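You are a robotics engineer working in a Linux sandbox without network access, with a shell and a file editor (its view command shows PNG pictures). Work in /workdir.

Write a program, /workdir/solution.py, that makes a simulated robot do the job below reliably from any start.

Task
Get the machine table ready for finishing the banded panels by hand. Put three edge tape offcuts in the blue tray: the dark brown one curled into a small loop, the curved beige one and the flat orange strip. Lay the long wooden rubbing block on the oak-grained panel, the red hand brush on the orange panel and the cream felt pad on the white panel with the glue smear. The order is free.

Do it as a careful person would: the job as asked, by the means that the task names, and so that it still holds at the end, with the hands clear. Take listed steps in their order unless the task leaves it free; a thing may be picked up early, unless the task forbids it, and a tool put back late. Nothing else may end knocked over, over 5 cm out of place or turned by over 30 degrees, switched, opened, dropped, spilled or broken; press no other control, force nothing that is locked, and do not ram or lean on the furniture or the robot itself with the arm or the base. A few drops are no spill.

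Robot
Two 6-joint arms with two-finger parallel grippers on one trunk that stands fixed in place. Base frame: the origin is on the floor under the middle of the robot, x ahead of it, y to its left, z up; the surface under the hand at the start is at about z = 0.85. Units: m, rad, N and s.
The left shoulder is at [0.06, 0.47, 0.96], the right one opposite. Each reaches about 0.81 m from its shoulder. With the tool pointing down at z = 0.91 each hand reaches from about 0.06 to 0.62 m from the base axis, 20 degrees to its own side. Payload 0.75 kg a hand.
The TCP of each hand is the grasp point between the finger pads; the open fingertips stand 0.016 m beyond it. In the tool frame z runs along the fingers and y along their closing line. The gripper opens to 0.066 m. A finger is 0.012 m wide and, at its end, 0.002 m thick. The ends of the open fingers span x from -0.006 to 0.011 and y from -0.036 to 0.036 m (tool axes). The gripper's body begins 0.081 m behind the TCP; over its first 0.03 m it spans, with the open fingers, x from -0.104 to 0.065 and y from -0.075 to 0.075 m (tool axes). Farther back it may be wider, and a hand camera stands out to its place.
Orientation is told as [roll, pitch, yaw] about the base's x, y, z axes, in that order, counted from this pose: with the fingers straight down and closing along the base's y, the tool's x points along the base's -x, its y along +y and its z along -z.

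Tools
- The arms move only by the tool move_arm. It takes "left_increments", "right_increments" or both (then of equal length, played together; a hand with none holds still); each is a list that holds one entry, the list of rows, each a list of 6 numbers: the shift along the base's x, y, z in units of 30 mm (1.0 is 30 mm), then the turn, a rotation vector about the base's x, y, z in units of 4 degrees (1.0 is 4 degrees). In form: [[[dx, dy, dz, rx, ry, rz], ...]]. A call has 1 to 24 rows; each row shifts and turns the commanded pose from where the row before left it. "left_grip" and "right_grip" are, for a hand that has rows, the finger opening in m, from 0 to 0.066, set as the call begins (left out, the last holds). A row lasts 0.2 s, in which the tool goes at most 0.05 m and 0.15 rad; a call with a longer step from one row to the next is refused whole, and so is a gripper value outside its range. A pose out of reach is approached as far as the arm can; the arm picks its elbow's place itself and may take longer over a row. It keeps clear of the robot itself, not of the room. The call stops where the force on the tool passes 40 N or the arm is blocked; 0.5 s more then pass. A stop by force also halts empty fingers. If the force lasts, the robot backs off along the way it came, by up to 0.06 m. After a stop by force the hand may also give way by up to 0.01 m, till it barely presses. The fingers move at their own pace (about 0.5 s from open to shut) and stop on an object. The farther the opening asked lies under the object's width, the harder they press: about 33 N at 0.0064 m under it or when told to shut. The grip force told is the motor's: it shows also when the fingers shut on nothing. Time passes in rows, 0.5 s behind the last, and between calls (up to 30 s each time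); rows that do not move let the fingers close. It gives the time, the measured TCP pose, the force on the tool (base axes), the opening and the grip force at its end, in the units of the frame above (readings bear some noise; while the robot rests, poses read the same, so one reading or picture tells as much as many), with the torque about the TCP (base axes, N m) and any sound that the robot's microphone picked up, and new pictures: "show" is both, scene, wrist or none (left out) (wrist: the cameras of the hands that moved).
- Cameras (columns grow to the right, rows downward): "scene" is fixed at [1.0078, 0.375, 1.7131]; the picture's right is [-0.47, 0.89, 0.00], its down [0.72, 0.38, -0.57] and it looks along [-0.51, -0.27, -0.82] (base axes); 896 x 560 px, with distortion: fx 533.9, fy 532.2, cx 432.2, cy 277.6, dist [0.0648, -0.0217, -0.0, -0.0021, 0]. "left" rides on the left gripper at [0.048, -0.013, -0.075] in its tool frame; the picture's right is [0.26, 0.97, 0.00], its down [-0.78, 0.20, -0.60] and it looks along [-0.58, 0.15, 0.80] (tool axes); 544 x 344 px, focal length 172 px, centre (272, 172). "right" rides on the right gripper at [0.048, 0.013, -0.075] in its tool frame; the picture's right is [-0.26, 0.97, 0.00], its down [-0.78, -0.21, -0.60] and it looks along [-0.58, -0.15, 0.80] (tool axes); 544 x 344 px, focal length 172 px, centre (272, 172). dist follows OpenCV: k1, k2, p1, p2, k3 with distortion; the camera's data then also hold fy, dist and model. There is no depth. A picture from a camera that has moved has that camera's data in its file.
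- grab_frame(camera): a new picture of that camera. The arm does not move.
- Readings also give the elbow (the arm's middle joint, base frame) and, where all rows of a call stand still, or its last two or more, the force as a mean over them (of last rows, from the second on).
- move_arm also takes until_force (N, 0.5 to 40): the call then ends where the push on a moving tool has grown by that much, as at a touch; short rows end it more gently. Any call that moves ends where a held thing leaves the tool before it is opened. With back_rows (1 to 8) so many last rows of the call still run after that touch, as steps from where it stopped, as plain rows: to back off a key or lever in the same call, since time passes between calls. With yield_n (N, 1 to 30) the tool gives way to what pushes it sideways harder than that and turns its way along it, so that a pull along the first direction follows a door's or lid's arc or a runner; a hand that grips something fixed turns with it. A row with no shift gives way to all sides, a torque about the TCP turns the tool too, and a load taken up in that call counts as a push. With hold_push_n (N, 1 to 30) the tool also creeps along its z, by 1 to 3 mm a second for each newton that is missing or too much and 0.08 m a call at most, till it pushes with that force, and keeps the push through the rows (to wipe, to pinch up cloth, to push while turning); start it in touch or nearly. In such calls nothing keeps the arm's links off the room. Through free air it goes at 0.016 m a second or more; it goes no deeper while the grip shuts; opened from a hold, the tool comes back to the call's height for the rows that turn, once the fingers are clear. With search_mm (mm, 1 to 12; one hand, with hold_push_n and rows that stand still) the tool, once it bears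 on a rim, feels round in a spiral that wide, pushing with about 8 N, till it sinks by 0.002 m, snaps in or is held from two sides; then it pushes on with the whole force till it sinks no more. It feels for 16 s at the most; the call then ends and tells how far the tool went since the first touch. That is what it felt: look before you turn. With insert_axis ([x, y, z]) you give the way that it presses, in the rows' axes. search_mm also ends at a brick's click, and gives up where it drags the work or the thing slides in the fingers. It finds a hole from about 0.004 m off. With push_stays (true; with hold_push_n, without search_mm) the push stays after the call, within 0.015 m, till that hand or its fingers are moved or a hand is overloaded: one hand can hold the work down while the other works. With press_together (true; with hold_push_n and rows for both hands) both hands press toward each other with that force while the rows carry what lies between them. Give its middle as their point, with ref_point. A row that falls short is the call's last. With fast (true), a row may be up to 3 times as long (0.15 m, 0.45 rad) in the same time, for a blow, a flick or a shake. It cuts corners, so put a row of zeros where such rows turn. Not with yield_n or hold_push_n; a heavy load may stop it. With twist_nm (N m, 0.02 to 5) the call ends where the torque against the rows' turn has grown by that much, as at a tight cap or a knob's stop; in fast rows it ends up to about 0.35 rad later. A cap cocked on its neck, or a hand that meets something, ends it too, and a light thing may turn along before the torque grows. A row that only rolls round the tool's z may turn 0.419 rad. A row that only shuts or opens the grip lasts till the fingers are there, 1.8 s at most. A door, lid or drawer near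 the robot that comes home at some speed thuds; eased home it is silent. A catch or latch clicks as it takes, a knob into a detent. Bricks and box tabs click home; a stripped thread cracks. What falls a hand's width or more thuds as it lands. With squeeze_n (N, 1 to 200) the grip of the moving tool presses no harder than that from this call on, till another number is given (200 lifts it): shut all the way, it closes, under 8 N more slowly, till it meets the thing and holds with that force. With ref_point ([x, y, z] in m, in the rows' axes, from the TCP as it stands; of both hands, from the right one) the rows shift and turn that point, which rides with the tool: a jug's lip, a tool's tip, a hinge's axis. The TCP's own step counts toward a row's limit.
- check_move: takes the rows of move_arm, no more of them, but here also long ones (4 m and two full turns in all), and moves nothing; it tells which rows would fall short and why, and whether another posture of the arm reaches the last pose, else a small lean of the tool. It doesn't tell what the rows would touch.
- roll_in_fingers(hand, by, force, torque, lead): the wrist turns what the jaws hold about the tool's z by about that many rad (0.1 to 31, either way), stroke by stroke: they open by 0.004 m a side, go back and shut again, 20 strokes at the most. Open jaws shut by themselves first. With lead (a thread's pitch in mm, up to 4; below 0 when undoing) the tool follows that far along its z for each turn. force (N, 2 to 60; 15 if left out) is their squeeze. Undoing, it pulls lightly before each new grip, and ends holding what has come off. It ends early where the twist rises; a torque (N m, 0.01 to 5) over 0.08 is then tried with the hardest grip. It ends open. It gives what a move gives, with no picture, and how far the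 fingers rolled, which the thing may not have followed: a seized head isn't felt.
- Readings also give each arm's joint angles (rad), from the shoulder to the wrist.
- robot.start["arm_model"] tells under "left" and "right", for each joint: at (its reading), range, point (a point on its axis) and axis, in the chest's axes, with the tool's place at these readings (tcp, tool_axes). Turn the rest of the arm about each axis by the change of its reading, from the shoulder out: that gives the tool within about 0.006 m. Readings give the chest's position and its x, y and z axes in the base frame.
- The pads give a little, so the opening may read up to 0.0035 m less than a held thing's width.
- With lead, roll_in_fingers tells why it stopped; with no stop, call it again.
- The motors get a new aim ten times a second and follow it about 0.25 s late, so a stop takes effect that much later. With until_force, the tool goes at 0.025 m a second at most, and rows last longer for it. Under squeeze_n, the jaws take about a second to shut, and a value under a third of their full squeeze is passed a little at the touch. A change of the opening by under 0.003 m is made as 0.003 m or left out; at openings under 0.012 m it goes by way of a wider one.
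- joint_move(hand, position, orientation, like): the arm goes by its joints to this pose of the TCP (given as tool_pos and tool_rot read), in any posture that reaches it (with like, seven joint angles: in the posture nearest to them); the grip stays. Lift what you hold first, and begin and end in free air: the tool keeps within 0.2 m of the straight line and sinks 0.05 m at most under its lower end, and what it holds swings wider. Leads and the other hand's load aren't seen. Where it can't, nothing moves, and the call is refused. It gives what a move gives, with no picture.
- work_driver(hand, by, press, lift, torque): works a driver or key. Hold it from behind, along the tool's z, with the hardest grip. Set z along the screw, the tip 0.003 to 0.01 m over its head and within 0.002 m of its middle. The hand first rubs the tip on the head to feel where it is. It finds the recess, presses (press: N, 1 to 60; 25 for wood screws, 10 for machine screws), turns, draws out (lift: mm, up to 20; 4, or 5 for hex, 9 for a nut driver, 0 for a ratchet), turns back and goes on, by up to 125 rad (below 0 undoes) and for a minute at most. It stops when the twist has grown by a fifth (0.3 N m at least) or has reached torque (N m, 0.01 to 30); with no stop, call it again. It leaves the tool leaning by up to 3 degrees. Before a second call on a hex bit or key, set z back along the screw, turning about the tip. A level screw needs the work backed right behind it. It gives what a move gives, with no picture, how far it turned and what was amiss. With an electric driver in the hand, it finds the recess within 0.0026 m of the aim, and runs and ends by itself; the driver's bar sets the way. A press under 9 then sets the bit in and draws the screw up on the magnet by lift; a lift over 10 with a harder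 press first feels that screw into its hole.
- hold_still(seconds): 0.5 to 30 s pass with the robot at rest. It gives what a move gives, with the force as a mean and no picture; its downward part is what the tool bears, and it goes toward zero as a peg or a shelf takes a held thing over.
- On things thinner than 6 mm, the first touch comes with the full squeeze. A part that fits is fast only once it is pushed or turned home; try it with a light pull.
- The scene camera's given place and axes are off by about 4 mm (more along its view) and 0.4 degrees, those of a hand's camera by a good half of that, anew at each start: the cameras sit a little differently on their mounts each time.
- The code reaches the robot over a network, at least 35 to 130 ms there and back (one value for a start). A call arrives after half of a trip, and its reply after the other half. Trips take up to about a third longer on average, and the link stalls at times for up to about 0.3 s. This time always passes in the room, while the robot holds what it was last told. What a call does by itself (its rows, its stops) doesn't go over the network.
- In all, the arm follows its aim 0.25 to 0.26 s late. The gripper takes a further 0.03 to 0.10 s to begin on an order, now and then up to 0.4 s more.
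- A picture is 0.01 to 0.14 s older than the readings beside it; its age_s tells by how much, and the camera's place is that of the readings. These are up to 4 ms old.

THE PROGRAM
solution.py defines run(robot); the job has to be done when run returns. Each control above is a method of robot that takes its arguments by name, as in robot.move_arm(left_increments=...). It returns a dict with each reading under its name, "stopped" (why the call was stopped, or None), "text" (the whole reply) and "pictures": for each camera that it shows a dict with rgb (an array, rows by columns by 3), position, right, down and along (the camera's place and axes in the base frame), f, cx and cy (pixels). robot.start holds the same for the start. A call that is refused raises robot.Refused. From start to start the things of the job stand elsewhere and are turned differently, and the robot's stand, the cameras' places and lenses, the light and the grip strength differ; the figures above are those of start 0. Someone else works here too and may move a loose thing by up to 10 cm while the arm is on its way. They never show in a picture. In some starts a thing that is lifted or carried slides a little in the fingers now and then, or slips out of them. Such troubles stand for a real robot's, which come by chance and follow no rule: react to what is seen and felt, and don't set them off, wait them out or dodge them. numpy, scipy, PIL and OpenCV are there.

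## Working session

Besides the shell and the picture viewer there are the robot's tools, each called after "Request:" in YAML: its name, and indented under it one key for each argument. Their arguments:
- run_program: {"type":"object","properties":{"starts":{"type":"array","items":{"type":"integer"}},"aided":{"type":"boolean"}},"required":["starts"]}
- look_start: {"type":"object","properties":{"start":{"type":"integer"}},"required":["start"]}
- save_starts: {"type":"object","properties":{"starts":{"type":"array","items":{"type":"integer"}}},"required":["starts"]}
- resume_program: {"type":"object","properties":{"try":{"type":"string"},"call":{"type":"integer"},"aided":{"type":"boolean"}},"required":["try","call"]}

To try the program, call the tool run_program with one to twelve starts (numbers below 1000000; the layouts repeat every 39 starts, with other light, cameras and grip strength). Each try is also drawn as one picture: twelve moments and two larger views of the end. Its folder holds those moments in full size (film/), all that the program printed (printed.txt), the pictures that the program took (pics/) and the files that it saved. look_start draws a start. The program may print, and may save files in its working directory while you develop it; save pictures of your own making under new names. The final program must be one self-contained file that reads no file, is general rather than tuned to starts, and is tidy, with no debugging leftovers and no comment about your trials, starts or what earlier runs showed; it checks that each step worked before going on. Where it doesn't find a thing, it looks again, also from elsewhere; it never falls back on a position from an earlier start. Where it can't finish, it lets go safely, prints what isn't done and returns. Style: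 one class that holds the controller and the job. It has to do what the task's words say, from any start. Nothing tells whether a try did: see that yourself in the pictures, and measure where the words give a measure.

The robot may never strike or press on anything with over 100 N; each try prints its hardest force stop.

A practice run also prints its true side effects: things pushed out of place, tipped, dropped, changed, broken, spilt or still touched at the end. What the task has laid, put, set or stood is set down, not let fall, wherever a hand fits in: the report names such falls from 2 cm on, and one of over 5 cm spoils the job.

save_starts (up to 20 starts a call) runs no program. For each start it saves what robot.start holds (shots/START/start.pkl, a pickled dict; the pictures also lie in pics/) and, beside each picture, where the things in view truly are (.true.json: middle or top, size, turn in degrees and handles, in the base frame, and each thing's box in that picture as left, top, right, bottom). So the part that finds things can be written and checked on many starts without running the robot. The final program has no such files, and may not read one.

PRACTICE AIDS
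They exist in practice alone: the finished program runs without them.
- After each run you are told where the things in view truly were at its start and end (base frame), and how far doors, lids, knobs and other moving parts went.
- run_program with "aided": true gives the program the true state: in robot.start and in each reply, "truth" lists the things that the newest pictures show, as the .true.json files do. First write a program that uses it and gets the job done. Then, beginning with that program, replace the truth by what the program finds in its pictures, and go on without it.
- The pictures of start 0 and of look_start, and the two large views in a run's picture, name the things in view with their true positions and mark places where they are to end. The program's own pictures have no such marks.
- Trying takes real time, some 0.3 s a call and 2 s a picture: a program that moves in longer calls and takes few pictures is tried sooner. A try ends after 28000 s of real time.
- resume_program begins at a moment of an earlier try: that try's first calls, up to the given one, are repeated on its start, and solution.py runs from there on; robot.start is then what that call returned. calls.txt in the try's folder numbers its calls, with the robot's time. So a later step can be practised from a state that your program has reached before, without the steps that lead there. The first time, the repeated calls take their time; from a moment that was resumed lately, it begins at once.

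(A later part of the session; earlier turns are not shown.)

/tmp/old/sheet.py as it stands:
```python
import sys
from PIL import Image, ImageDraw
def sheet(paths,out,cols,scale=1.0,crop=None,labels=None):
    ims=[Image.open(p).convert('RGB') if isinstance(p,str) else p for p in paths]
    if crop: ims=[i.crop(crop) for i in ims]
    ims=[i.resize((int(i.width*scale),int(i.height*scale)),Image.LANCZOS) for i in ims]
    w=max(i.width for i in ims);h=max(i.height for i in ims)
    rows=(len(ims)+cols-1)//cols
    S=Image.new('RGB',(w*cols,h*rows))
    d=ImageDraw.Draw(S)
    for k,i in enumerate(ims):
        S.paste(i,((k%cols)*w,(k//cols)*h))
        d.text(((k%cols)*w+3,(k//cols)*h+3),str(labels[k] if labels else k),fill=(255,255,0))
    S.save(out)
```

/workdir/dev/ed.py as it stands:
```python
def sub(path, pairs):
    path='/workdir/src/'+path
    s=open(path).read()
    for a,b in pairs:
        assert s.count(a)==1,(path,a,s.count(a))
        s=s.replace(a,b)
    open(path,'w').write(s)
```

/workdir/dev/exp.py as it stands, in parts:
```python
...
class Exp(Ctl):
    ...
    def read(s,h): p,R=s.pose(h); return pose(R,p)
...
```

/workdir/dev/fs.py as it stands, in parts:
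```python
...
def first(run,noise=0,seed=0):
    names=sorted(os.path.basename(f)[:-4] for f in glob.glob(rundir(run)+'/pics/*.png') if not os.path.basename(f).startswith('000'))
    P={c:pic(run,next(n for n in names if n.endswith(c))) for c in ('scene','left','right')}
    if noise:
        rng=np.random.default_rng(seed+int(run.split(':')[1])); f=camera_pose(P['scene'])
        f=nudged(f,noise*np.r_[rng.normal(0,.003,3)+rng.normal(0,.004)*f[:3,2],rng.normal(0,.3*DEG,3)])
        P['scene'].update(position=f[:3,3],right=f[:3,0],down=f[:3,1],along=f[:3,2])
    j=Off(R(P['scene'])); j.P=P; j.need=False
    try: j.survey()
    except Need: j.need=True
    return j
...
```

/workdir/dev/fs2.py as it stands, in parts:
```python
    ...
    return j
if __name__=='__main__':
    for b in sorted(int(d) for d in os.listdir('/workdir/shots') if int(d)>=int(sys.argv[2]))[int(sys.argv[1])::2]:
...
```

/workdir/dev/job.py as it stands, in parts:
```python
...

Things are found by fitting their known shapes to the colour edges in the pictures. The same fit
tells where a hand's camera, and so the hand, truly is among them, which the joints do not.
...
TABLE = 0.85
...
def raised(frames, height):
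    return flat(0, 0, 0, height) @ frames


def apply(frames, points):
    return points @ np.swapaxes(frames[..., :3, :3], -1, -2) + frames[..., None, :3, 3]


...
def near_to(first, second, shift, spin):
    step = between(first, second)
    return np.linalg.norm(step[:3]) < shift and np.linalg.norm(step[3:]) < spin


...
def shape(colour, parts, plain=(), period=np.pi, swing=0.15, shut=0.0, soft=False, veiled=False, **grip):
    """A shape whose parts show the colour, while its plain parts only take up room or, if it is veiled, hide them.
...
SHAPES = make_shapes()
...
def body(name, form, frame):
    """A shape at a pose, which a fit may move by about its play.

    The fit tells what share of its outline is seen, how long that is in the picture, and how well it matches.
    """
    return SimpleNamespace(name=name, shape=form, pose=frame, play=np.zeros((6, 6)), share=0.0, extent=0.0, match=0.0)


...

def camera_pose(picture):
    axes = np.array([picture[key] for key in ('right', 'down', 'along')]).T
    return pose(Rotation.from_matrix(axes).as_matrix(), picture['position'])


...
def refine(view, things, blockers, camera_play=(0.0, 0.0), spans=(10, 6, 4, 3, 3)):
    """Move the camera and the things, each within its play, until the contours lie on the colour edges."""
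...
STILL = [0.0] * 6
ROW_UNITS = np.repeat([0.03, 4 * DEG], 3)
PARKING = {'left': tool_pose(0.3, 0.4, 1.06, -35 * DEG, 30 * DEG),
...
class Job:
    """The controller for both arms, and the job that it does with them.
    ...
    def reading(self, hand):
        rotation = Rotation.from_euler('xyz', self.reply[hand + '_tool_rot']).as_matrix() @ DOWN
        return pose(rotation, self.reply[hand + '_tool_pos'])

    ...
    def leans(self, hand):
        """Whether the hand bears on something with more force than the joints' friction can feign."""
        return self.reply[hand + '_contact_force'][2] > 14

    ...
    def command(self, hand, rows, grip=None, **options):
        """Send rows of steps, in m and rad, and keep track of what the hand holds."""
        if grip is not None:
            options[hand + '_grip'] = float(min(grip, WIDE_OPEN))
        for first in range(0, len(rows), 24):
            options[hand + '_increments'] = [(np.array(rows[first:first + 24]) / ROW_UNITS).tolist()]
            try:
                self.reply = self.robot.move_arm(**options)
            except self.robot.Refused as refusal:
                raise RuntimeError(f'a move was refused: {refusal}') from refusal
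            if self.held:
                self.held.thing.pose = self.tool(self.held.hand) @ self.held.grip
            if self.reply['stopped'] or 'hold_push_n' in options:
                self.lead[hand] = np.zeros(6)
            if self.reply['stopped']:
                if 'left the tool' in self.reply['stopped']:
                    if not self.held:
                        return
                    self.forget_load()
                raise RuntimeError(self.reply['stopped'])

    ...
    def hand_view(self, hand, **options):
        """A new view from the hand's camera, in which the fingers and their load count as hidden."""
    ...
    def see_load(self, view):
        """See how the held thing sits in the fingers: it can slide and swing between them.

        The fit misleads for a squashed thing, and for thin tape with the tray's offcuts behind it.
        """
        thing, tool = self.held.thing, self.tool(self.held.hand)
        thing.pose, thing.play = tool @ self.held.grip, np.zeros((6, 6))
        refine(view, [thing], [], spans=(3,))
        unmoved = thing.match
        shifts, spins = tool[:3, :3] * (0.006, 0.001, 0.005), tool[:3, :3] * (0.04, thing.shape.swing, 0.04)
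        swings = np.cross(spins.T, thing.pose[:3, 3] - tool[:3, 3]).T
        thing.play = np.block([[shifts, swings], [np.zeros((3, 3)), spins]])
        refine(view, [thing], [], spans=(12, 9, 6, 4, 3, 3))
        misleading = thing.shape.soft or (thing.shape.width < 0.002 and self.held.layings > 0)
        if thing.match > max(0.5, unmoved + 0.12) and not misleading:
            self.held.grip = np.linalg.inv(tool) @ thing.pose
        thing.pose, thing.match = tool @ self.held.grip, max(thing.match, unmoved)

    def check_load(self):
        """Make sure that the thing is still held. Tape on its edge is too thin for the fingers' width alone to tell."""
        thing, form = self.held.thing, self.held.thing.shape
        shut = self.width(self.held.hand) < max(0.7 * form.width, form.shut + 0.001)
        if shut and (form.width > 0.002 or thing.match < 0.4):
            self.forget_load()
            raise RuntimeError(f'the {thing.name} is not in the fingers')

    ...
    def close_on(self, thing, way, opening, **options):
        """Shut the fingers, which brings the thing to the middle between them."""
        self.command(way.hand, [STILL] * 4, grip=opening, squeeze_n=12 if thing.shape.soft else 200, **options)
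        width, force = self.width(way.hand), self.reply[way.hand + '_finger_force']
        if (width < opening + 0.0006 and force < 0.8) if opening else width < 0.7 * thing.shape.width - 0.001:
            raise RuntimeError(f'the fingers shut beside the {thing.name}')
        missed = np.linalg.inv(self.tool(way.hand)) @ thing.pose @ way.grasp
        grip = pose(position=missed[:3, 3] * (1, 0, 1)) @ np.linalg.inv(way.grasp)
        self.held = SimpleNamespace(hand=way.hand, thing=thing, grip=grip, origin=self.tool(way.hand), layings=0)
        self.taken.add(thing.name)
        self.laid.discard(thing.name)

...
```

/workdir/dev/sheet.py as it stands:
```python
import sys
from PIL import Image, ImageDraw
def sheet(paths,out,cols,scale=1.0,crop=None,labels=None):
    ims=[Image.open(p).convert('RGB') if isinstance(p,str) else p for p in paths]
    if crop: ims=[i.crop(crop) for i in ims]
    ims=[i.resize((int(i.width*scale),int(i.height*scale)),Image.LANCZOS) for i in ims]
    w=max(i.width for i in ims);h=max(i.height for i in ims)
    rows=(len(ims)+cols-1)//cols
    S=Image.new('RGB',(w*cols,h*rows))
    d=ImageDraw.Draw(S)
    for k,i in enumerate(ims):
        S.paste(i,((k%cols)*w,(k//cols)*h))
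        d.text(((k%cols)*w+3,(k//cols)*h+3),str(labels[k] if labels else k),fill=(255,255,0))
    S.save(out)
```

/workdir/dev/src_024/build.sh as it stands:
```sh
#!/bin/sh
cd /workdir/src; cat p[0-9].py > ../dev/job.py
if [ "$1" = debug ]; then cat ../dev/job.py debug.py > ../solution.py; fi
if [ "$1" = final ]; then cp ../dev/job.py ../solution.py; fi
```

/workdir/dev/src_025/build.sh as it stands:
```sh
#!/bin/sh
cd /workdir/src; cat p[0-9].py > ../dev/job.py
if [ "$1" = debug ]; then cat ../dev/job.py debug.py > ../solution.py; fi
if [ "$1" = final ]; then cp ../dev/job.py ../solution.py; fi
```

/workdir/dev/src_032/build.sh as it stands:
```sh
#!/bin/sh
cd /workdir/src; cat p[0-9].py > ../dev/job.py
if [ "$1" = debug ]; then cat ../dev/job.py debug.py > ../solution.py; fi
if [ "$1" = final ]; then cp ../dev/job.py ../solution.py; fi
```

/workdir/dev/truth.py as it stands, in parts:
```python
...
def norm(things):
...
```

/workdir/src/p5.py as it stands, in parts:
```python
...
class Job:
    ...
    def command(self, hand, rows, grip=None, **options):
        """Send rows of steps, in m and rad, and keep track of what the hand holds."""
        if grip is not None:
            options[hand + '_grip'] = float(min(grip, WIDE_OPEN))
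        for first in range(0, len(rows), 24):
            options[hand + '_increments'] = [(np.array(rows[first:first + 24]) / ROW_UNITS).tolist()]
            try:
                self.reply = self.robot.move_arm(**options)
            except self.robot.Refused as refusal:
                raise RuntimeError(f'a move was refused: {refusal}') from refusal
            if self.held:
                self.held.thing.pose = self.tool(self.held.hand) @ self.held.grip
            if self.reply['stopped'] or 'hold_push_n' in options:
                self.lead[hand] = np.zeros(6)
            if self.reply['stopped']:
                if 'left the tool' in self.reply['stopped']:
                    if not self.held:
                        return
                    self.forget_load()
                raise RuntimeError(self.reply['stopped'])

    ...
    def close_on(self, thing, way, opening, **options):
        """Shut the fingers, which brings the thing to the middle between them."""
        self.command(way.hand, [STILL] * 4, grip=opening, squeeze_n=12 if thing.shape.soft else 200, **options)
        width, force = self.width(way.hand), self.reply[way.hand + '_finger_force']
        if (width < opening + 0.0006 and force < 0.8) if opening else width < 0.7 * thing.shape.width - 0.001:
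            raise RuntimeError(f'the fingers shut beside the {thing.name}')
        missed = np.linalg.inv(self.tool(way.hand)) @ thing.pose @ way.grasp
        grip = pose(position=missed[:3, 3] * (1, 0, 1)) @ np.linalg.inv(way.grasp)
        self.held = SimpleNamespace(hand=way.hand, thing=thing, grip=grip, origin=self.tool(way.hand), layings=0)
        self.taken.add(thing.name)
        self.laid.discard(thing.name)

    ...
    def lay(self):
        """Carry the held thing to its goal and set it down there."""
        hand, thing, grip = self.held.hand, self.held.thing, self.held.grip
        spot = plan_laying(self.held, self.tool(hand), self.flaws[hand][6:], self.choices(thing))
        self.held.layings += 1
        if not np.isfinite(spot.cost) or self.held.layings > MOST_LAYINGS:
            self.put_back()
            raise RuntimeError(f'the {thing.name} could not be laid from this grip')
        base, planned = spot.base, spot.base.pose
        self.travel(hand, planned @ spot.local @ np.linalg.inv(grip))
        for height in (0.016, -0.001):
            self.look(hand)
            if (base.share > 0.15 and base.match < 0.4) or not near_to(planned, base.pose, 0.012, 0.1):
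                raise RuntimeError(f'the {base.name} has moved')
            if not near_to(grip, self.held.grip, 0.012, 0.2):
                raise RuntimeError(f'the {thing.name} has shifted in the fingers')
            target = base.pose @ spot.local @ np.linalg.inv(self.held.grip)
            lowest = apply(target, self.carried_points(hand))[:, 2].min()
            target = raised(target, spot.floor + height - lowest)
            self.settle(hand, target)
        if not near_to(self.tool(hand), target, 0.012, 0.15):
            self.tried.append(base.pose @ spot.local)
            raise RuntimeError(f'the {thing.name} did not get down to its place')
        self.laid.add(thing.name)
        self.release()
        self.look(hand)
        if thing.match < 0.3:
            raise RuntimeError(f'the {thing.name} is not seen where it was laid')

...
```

```bash
cd /workdir && cat runs/037_start227/pics/085_right.json | tr -d ' \n' | cut -c1-600; echo; cat > dev/replay.py <<'E'
"""replay.py RUNDIR OUT [LASTPIC]: feed a finished try's pictures through the debug job, with an ideal arm in between"""
import sys, os, glob, json, pickle, numpy as np
from PIL import Image
run, out = os.path.abspath(sys.argv[1]), sys.argv[2]; last = int(sys.argv[3]) if len(sys.argv) > 3 else 9999
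os.makedirs(out, exist_ok=True); os.chdir(out)
G = {'__name__': 'x'}
exec(compile(open('/workdir/dev/job.py').read() + open('/workdir/src/debug.py').read(), 'job', 'exec'), G)
from scipy.spatial.transform import Rotation
DOWN, pose, nudged = G['DOWN'], G['pose'], G['nudged']
def load(p):
    j = json.load(open(p[:-3] + 'json')); j['rgb'] = np.array(Image.open(p).convert('RGB')); return j
pics = sorted(glob.glob(run + '/pics/*.png'))
start = pickle.load(open(glob.glob('/workdir/shots/*/start.pkl')[0], 'rb'))
def reading(r, h): return pose(Rotation.from_euler('xyz', r[h + '_tool_rot']).as_matrix() @ DOWN, r[h + '_tool_pos'])
MOUNT = {h: np.linalg.inv(reading(start, h)) @ G['camera_pose'](start['pictures'][h]) for h in ('left', 'right')}
class End(Exception): pass
class Fake:
    class Refused(Exception): pass
    def __init__(s):
        s.q = [p for p in pics if not os.path.basename(p).startswith('000')]; s.t = 0
        s.T = {h: G['camera_pose'](load(f'{run}/pics/000_{h}.png')) @ np.linalg.inv(MOUNT[h]) for h in MOUNT}
        s.w = dict(left=.066, right=.066); s.start = s.reply(); s.job = None
    def reply(s, pictures=None):
        r = dict(stopped=None, clock=s.t, pictures=pictures or {})
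        for h in s.T:
            r[h + '_tool_pos'] = s.T[h][:3, 3].copy(); r[h + '_tool_rot'] = Rotation.from_matrix(s.T[h][:3, :3] @ DOWN).as_euler('xyz')
            r[h + '_width'] = s.w[h]; r[h + '_contact_force'] = [0, 0, 0]; r[h + '_finger_force'] = 10
        return r
    def pic(s, cam):
        p = s.q.pop(0); n = os.path.basename(p); s.t = int(n[:3])
        if s.t > last or cam not in n: raise End(f'wanted {cam}, next is {n}')
        G['_p']('   PIC', n); return load(p)
    def grab_frame(s, camera): return s.reply({camera: s.pic(camera)})
    def move_arm(s, show=None, **o):
        h = 'left' if 'left_increments' in o else 'right'
        if h + '_grip' in o:
            s.w[h] = o[h + '_grip']
            if 'squeeze_n' in o: s.w[h] = dict(brush=.0335, block=.0313, pad=.0435, strip=.0217, curve=.0005, loop=.0005)[s.job.closing]
        if show:
            j = s.pic(h); s.T[h] = G['camera_pose'](j) @ np.linalg.inv(MOUNT[h]); return s.reply({h: j})
        if s.job.goal is not None: s.T[h] = s.job.goal
        else:
            for row in o[h + '_increments'][0]: s.T[h] = nudged(s.T[h], np.array(row) * G['ROW_UNITS'])
        return s.reply()
class J(G['Logged']):
    def close_on(s, thing, *a, **o): s.closing = thing.name; super().close_on(thing, *a, **o)
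    def tell(s, hand):
        super().tell(hand)
        if s.held:
            t = s.held.thing; z = G['apply'](t.pose, np.vstack(t.shape.solids))[:, 2]
            G['_p'](f'      load at {t.pose[:3, 3].round(3)} tilt {np.degrees(np.arccos(min(t.pose[2, 2], 1))):.0f} z {z.min():.3f} {z.max():.3f} grasp {np.linalg.inv(s.held.grip)[:3, 3].round(4)}')
r = Fake(); r.job = J(r)
try: r.job.run()
except End as e: print(e)
E
export OMP_NUM_THREADS=1 OPENBLAS_NUM_THREADS=1; python dev/replay.py runs/037_start227 dev/rp 100; awk '/PLAN block/{f=1} f' dev/rp/log.txt | grep -v "^    find\|settle" | cut -c1-220 | tail -42
```

```text
{"position":[0.6019,-0.3016,0.9641],"right":[-0.6849,0.7184,0.1217],"down":[0.2437,0.0683,0.9674],"along":[0.6867,0.6922,-0.2218],"f":172.3,"cx":272.0,"cy":172.0,"age_s":0.026}

Trying again: the block has moved.
wanted right, next is 094_scene.png
PLAN block c30 cost 3.9 (2.0) right at [47.6 -0.0] tilt 40 open 0.058 
   PIC 053_right.png
  #11 c35 r t53 z0.974 err[-2.9 -14.8 -7.1][2.7 3.0 -2.5] d2.9/0.6 tra:.83/.4 oak:.98/.5 blo:1.00/.7 whi:.83/.8 str:1.00/.7
   PIC 055_right.png
  #12 c37 r t55 z0.912 err[-3.3 -17.7 -6.3][2.3 2.6 -3.6] d1.1/0.3 tra:.94/.2 oak:.94/.3 blo:.62/.9 whi:.83/.6 str:1.00/1.0
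   PIC 058_right.png
  #13 c39 r t58 z0.913 err[-2.8 -17.9 -6.5][2.3 2.6 -3.6] d0.8/0.0 tra:.94/.2 oak:.94/.3 blo:.67/.9 whi:.89/.7 str:1.00/1.0
RECOVER c 39 None the block has moved
SURVEY
   PIC 064_scene.png
  #14 c44 scene edge 0.2240 -0.2 tra:.99/1.0 ora:.89/.9 oak:.96/1.0 bru:.94/1.0 blo:1.00/1.0 whi:1.00/.8 pad:.99/1.0 str:1.00/1.0 loo:.97/1.0 cur:.91/1.0
   PIC 065_left.png
  #15 c45 l t65 z1.075 err[-3.3 2.5 -5.7][5.1 1.4 -2.4] d4.5/0.1 tra:.82/.3 ora:.82/.9 oak:.99/.3 bru:.92/1.0 pad:.96/.6 loo:.98/1.0 cur:.98/1.0
   PIC 066_right.png
  #16 c46 r t66 z1.080 err[3.6 -2.7 5.3][4.4 0.5 -0.8] d2.5/0.2 tra:.97/.6 ora:.92/.3 oak:.95/1.0 bru:.76/.2 blo:1.00/.8 whi:.92/.9 pad:.96/1.0 str:1.00/1.0 loo:.97/1.0 cur:1.00/1.0
   PIC 067_scene.png
  #17 c47 scene edge 0.2240 -0.2 tra:.99/1.0 ora:.88/.9 oak:.96/1.0 bru:.94/1.0 blo:1.00/1.0 whi:1.00/.8 pad:.98/1.0 str:1.00/1.0 loo:.98/1.0 cur:.90/1.0
PLAN block c47 cost 4.3 (2.9) right at [-48.3 0.0] tilt 45 open 0.058 
   PIC 071_right.png
  #18 c50 r t71 z0.975 err[1.9 -2.0 5.1][4.4 1.0 -2.4] d3.5/0.3 tra:.62/.3 blo:1.00/.7 pad:.87/1.0 str:1.00/.3 loo:1.00/1.0 cur:.98/1.0
   PIC 074_right.png
  #19 c52 r t74 z0.911 err[-0.8 -0.3 3.8][4.1 0.9 -3.4] d2.9/0.2 blo:.63/.9 pad:.89/.8 str:1.00/1.0 loo:.89/.5 cur:.86/.8
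    closed 0.0313 10
   PIC 080_right.png
  #20 c56 r t80 z0.905 err[-0.9 -0.3 3.9][4.2 0.9 -3.5] d0.2/0.1 w0.0313 tra:.65/.3 blo:.13/.9 pad:.84/.3 str:1.00/1.0 loo:1.00/.3 cur:.86/.5
      load at [ 0.345 -0.305  0.88 ] tilt 0 z 0.880 0.913 grasp [-0.0483  0.      0.024 ]
LAY block c 56
   PIC 085_right.png
  #21 c60 r t85 z0.947 err[3.8 -13.5 8.4][4.3 0.5 -2.9] d1.9/0.6 dgrip[-5.4 0.2 -8.3][0.0 -7.8 -0.5] w0.0313 ora:.87/.2 oak:.97/.5 blo:.57/.6
      load at [ 0.697 -0.213  0.923] tilt 9 z 0.910 0.968 grasp [-0.0537  0.0002  0.0157]
   PIC 090_right.png
  #22 c62 r t90 z0.914 err[6.2 -18.4 8.9][3.8 0.5 -4.1] d0.9/0.1 w0.0313 ora:.96/.3 oak:.99/.5 blo:.57/.6
      load at [ 0.697 -0.213  0.9  ] tilt 2 z 0.898 0.934 grasp [-0.0537  0.0002  0.0157]
```

```bash
cd /workdir && python - <<'E'
import sys; sys.path.insert(0,'dev')
from sheet import sheet
sheet(['dev/rp/fit020.jpg','dev/rp/fit021.jpg','dev/rp/fit022.jpg','runs/041_start227/fit006.jpg','runs/041_start227/fit007.jpg','runs/041_start227/fit008.jpg'],'dev/s.png',3,1.6,crop=(110,0,420,200),labels=['failed 080','failed 085','failed 090','good lift','good above','good low'])
E
```

```text
(no output)
```

View /workdir/dev/s.png

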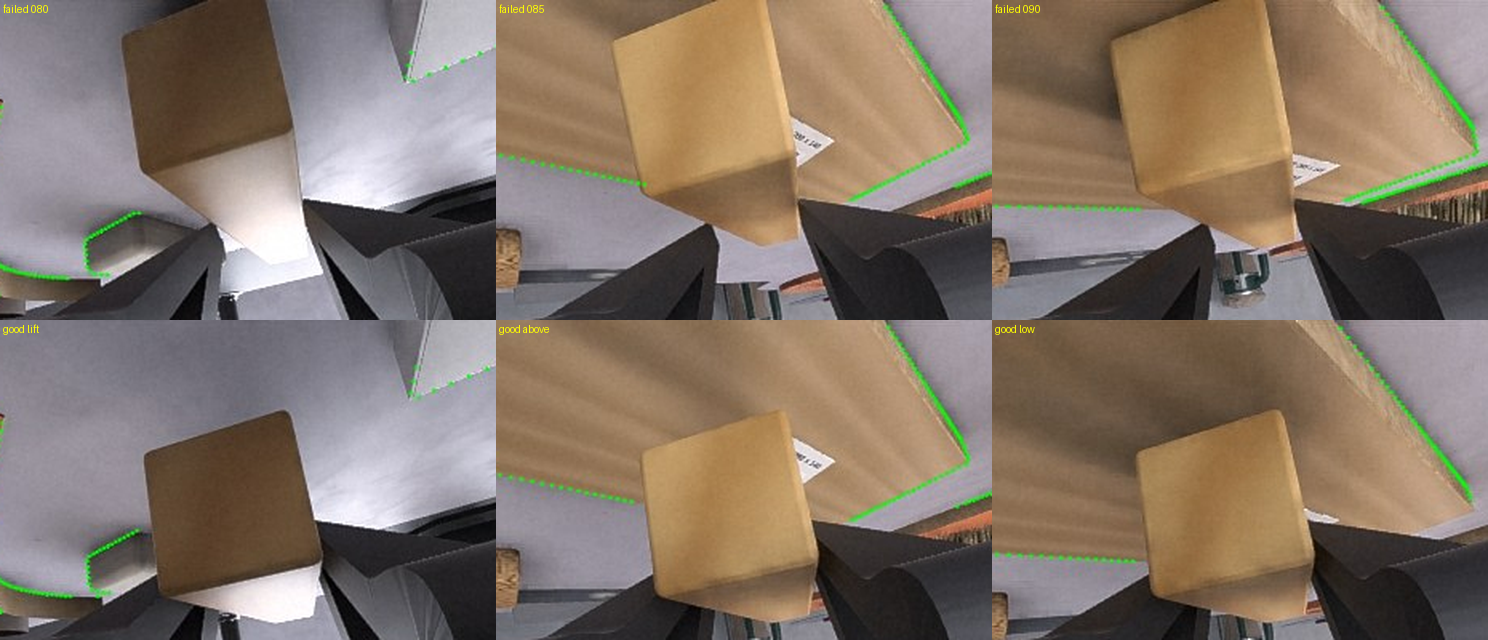

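```bash
cd /workdir/dev && cp job.py job_037.py && python - <<'E'
from ed import sub
sub('p5.py',[
("""        \"\"\"See how the held thing sits in the fingers: it can slide and swing between them.
""","""        \"\"\"See how the held thing sits in the fingers: it can swing between them, and slide far down.
"""),
("""        thing.play = np.block([[shifts, swings], [np.zeros((3, 3)), spins]])
        refine(view, [thing], [], spans=(12, 9, 6, 4, 3, 3))
        misleading = thing.shape.soft or (thing.shape.width < 0.002 and self.held.layings > 0)
        if thing.match > max(0.5, unmoved + 0.12) and not misleading:
            self.held.grip = np.linalg.inv(tool) @ thing.pose
        thing.pose, thing.match = tool @ self.held.grip, max(thing.match, unmoved)
""","""        thing.play = np.block([[shifts, swings], [np.zeros((3, 3)), spins]])
        expected = thing.pose
        refine(view, [thing], [], spans=(12, 9, 6, 4, 3, 3))
        for sag in (0.008, 0.016, 0.024) if thing.shape.size[2] > 0.024 else ():
            trial = copy(thing)
            trial.pose = raised(expected, -sag)
            refine(view, [trial], [], spans=(12, 9, 6, 4, 3, 3))
            if trial.match > max(0.7, thing.match + 0.15):
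                vars(thing).update(vars(trial))
        misleading = thing.shape.soft or (thing.shape.width < 0.002 and self.held.layings > 0)
        if thing.match > max(0.5, unmoved + 0.12) and not misleading:
            self.held.grip = np.linalg.inv(tool) @ thing.pose
        thing.pose, thing.match = tool @ self.held.grip, max(thing.match, unmoved)
"""),
])
E
sh ../src/build.sh; cat > ld.py <<'E'
"""ld.py PART N: in-hand fit, old against new, on logged looks; also with the belief put too high"""
import sys, glob, pickle, copy, numpy as np
from types import SimpleNamespace as NS
sys.path.insert(0, '/workdir/dev'); import job as new, job_037 as old, truth as TR
part, n = int(sys.argv[1]), int(sys.argv[2])
files = sorted(f for r in ('022', '024', '030', '031', '038', '041') for f in glob.glob(f'/workdir/runs/{r}_*/look*.pkl')) + ['/workdir/dev/rp/look%03d.pkl' % k for k in (20, 21, 22)]
def go(M, hand, state, reply, step=None):
    j = M.Job.__new__(M.Job); vars(j).update(copy.deepcopy(state)); j.reply = reply
    j.things = {k: M.body(k, M.SHAPES[k][i], p.copy()) for k, (i, p) in state['things'].items()}
    h, name, grip = state['held']; j.held = NS(hand=h, thing=j.things[name], grip=grip, layings=0, origin=None)
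    if step is not None:
        tool = j.tool(h); j.held.grip = np.linalg.inv(M.nudged(tool, np.r_[0, 0, -step[0], tool[:3, 1] * step[1]])) @ tool @ grip
    j.command = lambda *a, **o: None; t = j.held.thing; j.check_load = lambda: None
    j.hand_view(hand); return j.tool(h) @ j.held.grip, t.match, t
rng = np.random.default_rng(part); out = []
for f in files[part::n]:
    try: hand, state, reply = pickle.load(open(f, 'rb'))
    except Exception: continue
    if not state['held'] or state['held'][1] not in ('block', 'brush'): continue
    a, ma, t = go(old, hand, state, reply); b, mb, _ = go(new, hand, state, reply)
    def zs(p): z = new.apply(p, np.vstack(t.shape.solids))[:, 2]; return np.round([z.min(), z.max()], 3)
    T = TR.norm(reply['truth']).get(t.name) if reply.get('truth') else None
    if abs(a - b).max() > 1e-6: print('DIFF', f[9:], t.name, f'{ma:.2f}', zs(a), f'{mb:.2f}', zs(b), T and T['foot_top_z'])
    if ma > .75:
        s = (rng.uniform(.008, .02), rng.normal() * .06)
        e = [abs(new.apply(go(M, hand, state, reply, s)[0], t.shape.underside) - new.apply(a, t.shape.underside))[:, 2].max() for M in (old, new)]
        out.append((t.name, s[0], *e))
pickle.dump(out, open(f'/tmp/ld{part}.pkl', 'wb'))
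E
export OMP_NUM_THREADS=1 OPENBLAS_NUM_THREADS=1; nproc; for k in 0 1 2 3; do python ld.py $k 4 > /tmp/ld$k.txt 2>&1 & done; wait; cat /tmp/ld?.txt | cut -c1-200 | head -30; python - <<'E'
import pickle,numpy as np
R=sum((pickle.load(open(f'/tmp/ld{k}.pkl','rb')) for k in range(4)),[])
for n in ('block','brush'):
    A=np.array([r[1:] for r in R if r[0]==n]); print(n,len(A),'old>6mm',(A[:,1]>.006).sum(),'new>6mm',(A[:,2]>.006).sum(),'new>12',(A[:,2]>.012).sum(),'old>12',(A[:,1]>.012).sum())
E
```

```text
1
Traceback (most recent call last):
  File "/workdir/dev/ld.py", line 20, in <module>
    a, ma, t = go(old, hand, state, reply); b, mb, _ = go(new, hand, state, reply)
               ~~^^^^^^^^^^^^^^^^^^^^^^^^^
  File "/workdir/dev/ld.py", line 14, in go
    j.hand_view(hand); return j.tool(h) @ j.held.grip, t.match, t
    ~~~~~~~~~~~^^^^^^
  File "/workdir/dev/job_037.py", line 1140, in hand_view
    view = make_view(picture, self.tool(hand) @ self.mounts[hand], self.things.values(), self.table_tints.get(hand))
                              ~~~~~~~~~^^^^^^
  File "/workdir/dev/job_037.py", line 977, in tool
    return self.tool_at(hand, self.joints(hand))
           ~~~~~~~~~~~~^^^^^^^^^^^^^^^^^^^^^^^^^
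  File "/workdir/dev/job_037.py", line 970, in tool_at
    return pose(position=self.flaws[hand][6:]) @ frame_for(hand, joints + self.flaws[hand][:6])
                         ^^^^^^^^^^
AttributeError: 'Job' object has no attribute 'flaws'
Traceback (most recent call last):
  File "/workdir/dev/ld.py", line 20, in <module>
    a, ma, t = go(old, hand, state, reply); b, mb, _ = go(new, hand, state, reply)
               ~~^^^^^^^^^^^^^^^^^^^^^^^^^
  File "/workdir/dev/ld.py", line 14, in go
    j.hand_view(hand); return j.tool(h) @ j.held.grip, t.match, t
    ~~~~~~~~~~~^^^^^^
  File "/workdir/dev/job_037.py", line 1140, in hand_view
    view = make_view(picture, self.tool(hand) @ self.mounts[hand], self.things.values(), self.table_tints.get(hand))
                              ~~~~~~~~~^^^^^^
  File "/workdir/dev/job_037.py", line 977, in tool
    return self.tool_at(hand, self.joints(hand))
  File "<stdin>", line 2, in <module>
  File "<stdin>", line 2, in <genexpr>
FileNotFoundError: [Errno 2] No such file or directory: '/tmp/ld0.pkl'
```

```bash
cd /workdir/dev && sed -i "s/    if not state\['held'\] or/    if 'flaws' not in state or not state['held'] or/" ld.py && export OMP_NUM_THREADS=1 OPENBLAS_NUM_THREADS=1; time python ld.py 0 1 2>&1 | cut -c1-200 | head -20; python - <<'E'
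import pickle,numpy as np
R=pickle.load(open('/tmp/ld0.pkl','rb'))
for n in ('block','brush'):
    A=np.array([r[1:] for r in R if r[0]==n]); print(n,len(A),'old>6mm',(A[:,1]>.006).sum(),'new>6mm',(A[:,2]>.006).sum(),'old>12',(A[:,1]>.012).sum(),'new>12',(A[:,2]>.012).sum())
E
```

```text
DIFF runs/024_start119/look055.pkl brush 0.58 [0.89  0.964] 0.77 [0.878 0.952] [0.82, 0.974]
DIFF runs/024_start119/look060.pkl brush 0.38 [0.889 0.968] 0.95 [0.867 0.94 ] [0.868, 0.946]
DIFF runs/024_start119/look062.pkl brush 0.63 [0.866 0.939] 0.95 [0.868 0.944] [0.868, 0.946]
DIFF runs/024_start119/look064.pkl brush 0.68 [0.882 0.989] 0.85 [0.869 0.943] [0.855, 0.961]
DIFF runs/024_start119/look068.pkl brush 0.84 [0.874 0.944] 0.99 [0.867 0.947] [0.868, 0.946]
DIFF runs/041_start227/look006.pkl block 0.27 [0.88  0.914] 0.89 [0.854 0.913] [0.88, 0.914]
DIFF dev/rp/look021.pkl block 0.57 [0.911 0.968] 0.99 [0.876 0.94 ] None
DIFF dev/rp/look022.pkl block 0.57 [0.897 0.933] 0.94 [0.867 0.9  ] None
block 69 old>6mm 20 new>6mm 1 old>12 18 new>12 0
brush 68 old>6mm 14 new>6mm 7 old>12 11 new>12 5
real	0m38.845s
user	0m32.114s
sys	0m3.355s
```

```bash
cd /workdir/dev && python - <<'E'
from ed import sub
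sub('p5.py',[
("""        expected = thing.pose
        refine(view, [thing], [], spans=(12, 9, 6, 4, 3, 3))
        for sag in (0.008, 0.016, 0.024) if thing.shape.size[2] > 0.024 else ():
            trial = copy(thing)
            trial.pose = raised(expected, -sag)
            refine(view, [trial], [], spans=(12, 9, 6, 4, 3, 3))
            if trial.match > max(0.7, thing.match + 0.15):
                vars(thing).update(vars(trial))
""","""        spans = (12, 9, 6, 4, 3, 3)
        refine(view, [thing], [], spans=spans)
        for sag in (0.0, 0.008, 0.016, 0.024):
            if thing.match < 0.85 and thing.shape.size[2] > 0.03:
                trial = copy(thing)
                trial.pose = raised(tool @ self.held.first_grip, -sag)
                refine(view, [trial], [], spans=spans)
                if trial.match > max(0.7, thing.match + 0.15):
                    vars(thing).update(vars(trial))
"""),
("""        self.held = SimpleNamespace(hand=way.hand, thing=thing, grip=grip, origin=self.tool(way.hand), layings=0)
""","""        self.held = SimpleNamespace(hand=way.hand, thing=thing, grip=grip, first_grip=grip,
                                    origin=self.tool(way.hand), layings=0)
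"""),
("""        if not self.held:
            level = max(level, TABLE + 0.11)
""","""        if self.held:  # after a failed laying, the load may hang lower than it seems
            level += 0.005 * max(self.held.layings - 1, 0)
        else:
            level = max(level, TABLE + 0.11)
"""),
("""        if not near_to(self.tool(hand), target, 0.012, 0.15):
""","""        if base.name != 'tray':  # what stops it early again and again on flat ground is that ground
            target = raised(target, np.clip(self.tool(hand)[2, 3] - target[2, 3], 0, 0.008 * (self.held.layings - 1)))
        if not near_to(self.tool(hand), target, 0.012, 0.15):
"""),
])
E
sh ../src/build.sh; sed -i 's/grip=grip, layings=0, origin=None)/grip=grip, first_grip=grip, layings=0, origin=None)/; s/^    j.command = lambda/    j.held.first_grip = j.held.grip\n    j.command = lambda/' ld.py; export OMP_NUM_THREADS=1 OPENBLAS_NUM_THREADS=1; python ld.py 0 1 2>&1 | cut -c1-200 | head; python - <<'E'
import pickle,numpy as np
R=pickle.load(open('/tmp/ld0.pkl','rb'))
for n in ('block','brush'):
    A=np.array([r[1:] for r in R if r[0]==n]); print(n,len(A),'old>6mm',(A[:,1]>.006).sum(),'new>6mm',(A[:,2]>.006).sum(),'old>12',(A[:,1]>.012).sum(),'new>12',(A[:,2]>.012).sum())
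E
cd /workdir; awk 'length>120' src/p5.py; python dev/replay.py runs/037_start232 dev/rp2 400 2>&1 | tail -5;  grep -n "PLAN\|RECOVER\|LAY" dev/rp2/log.txt | cut -c1-150 | head -30
```

```text
DIFF runs/024_start119/look055.pkl brush 0.58 [0.89  0.964] 0.77 [0.878 0.952] [0.82, 0.974]
DIFF runs/024_start119/look060.pkl brush 0.38 [0.889 0.968] 0.95 [0.867 0.94 ] [0.868, 0.946]
DIFF runs/024_start119/look062.pkl brush 0.63 [0.866 0.939] 0.95 [0.868 0.944] [0.868, 0.946]
DIFF runs/024_start119/look064.pkl brush 0.68 [0.882 0.989] 0.85 [0.869 0.943] [0.855, 0.961]
DIFF runs/024_start119/look068.pkl brush 0.84 [0.874 0.944] 0.99 [0.867 0.947] [0.868, 0.946]
DIFF runs/041_start227/look006.pkl block 0.27 [0.88  0.914] 0.89 [0.854 0.913] [0.88, 0.914]
DIFF dev/rp/look021.pkl block 0.57 [0.911 0.968] 0.99 [0.876 0.94 ] None
DIFF dev/rp/look022.pkl block 0.57 [0.897 0.933] 0.94 [0.867 0.9  ] None
block 69 old>6mm 20 new>6mm 1 old>12 18 new>12 0
brush 68 old>6mm 14 new>6mm 7 old>12 11 new>12 5
Trying again: the orange panel has moved.
Trying again: the brush has shifted in the fingers.
Trying again: the brush has shifted in the fingers.
wanted scene, next is 063_left.png
10:PLAN brush c8 cost 4.6 (3.2) left at [88.3 -0.0] tilt 45 open 0.06 
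21:LAY brush c 18
25:RECOVER c 22 None the orange panel has moved
34:LAY brush c 26
38:RECOVER c 29 None the brush has shifted in the fingers
44:LAY brush c 32
52:RECOVER c 37 None the brush has shifted in the fingers
```

```bash
cd /workdir; ls; ls src dev runs | head -120; wc -l src/*.py solution.py; cat src/build.sh
```

```text
dev
pics
runs
shots
solution.py
src
start0
view
dev:
__pycache__
base.py
clus.py
colstat.py
ed.py
errs.pkl
errs2.pkl
exp.py
final_032.py
final_037.py
find.py
fitshape.py
fs.py
fs0.txt
fs1.txt
fs2.py
job.py
job_019.py
job_025.py
job_037.py
kin.py
layouts.pkl
ld.py
m1.py
m2.py
m3.py
m4.py
m5.py
mk.py
pic.py
replay.py
rp
rp.py
rp2
s.png
s2.png
s217.png
shapes.py
sheet.py
src_014
src_017
src_019
src_022
src_024
src_025
src_032
t1.py
t10.py
t11.py
t2.py
t3.py
t4.py
t5.py
t6.py
t7.py
t8.py
t9.py
tj.py
tr.py
truth.py
u1.py
u2.py
u3.py
u4.py
u5.py
u6.py
u7.py
u8.py
u9.py
v1.py
v2.py
v3.py
v4.py
v5.py
v6.py
v7.py
vis.py
w1.py
w2.py
w3.py
w4.py
x1.py
x2.py
x3.py
x4.py
x5.py
y1.py
y2.py
y3.py
y4.py

runs:
003_start0
004_start4
005_start0
006_start19
007_start19
008_start19
009_start19
009_start23
010_start23
011_start14
011_start36
011_start5
012_start0
013_start0
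014_start1
014_start27
014_start5
015_start1
015_start27
015_start5
016_start5
017_start11
017_start13
017_start15
017_start16
017_start2
017_start26
   147 src/debug.py
   279 src/p1.py
   323 src/p2.py
   173 src/p3.py
   150 src/p4.py
   589 src/p5.py
  1501 solution.py
  3162 total
#!/bin/sh
cd /workdir/src; cat p[0-9].py > ../dev/job.py
if [ "$1" = debug ]; then cat ../dev/job.py debug.py > ../solution.py; fi
if [ "$1" = final ]; then cp ../dev/job.py ../solution.py; fi
```

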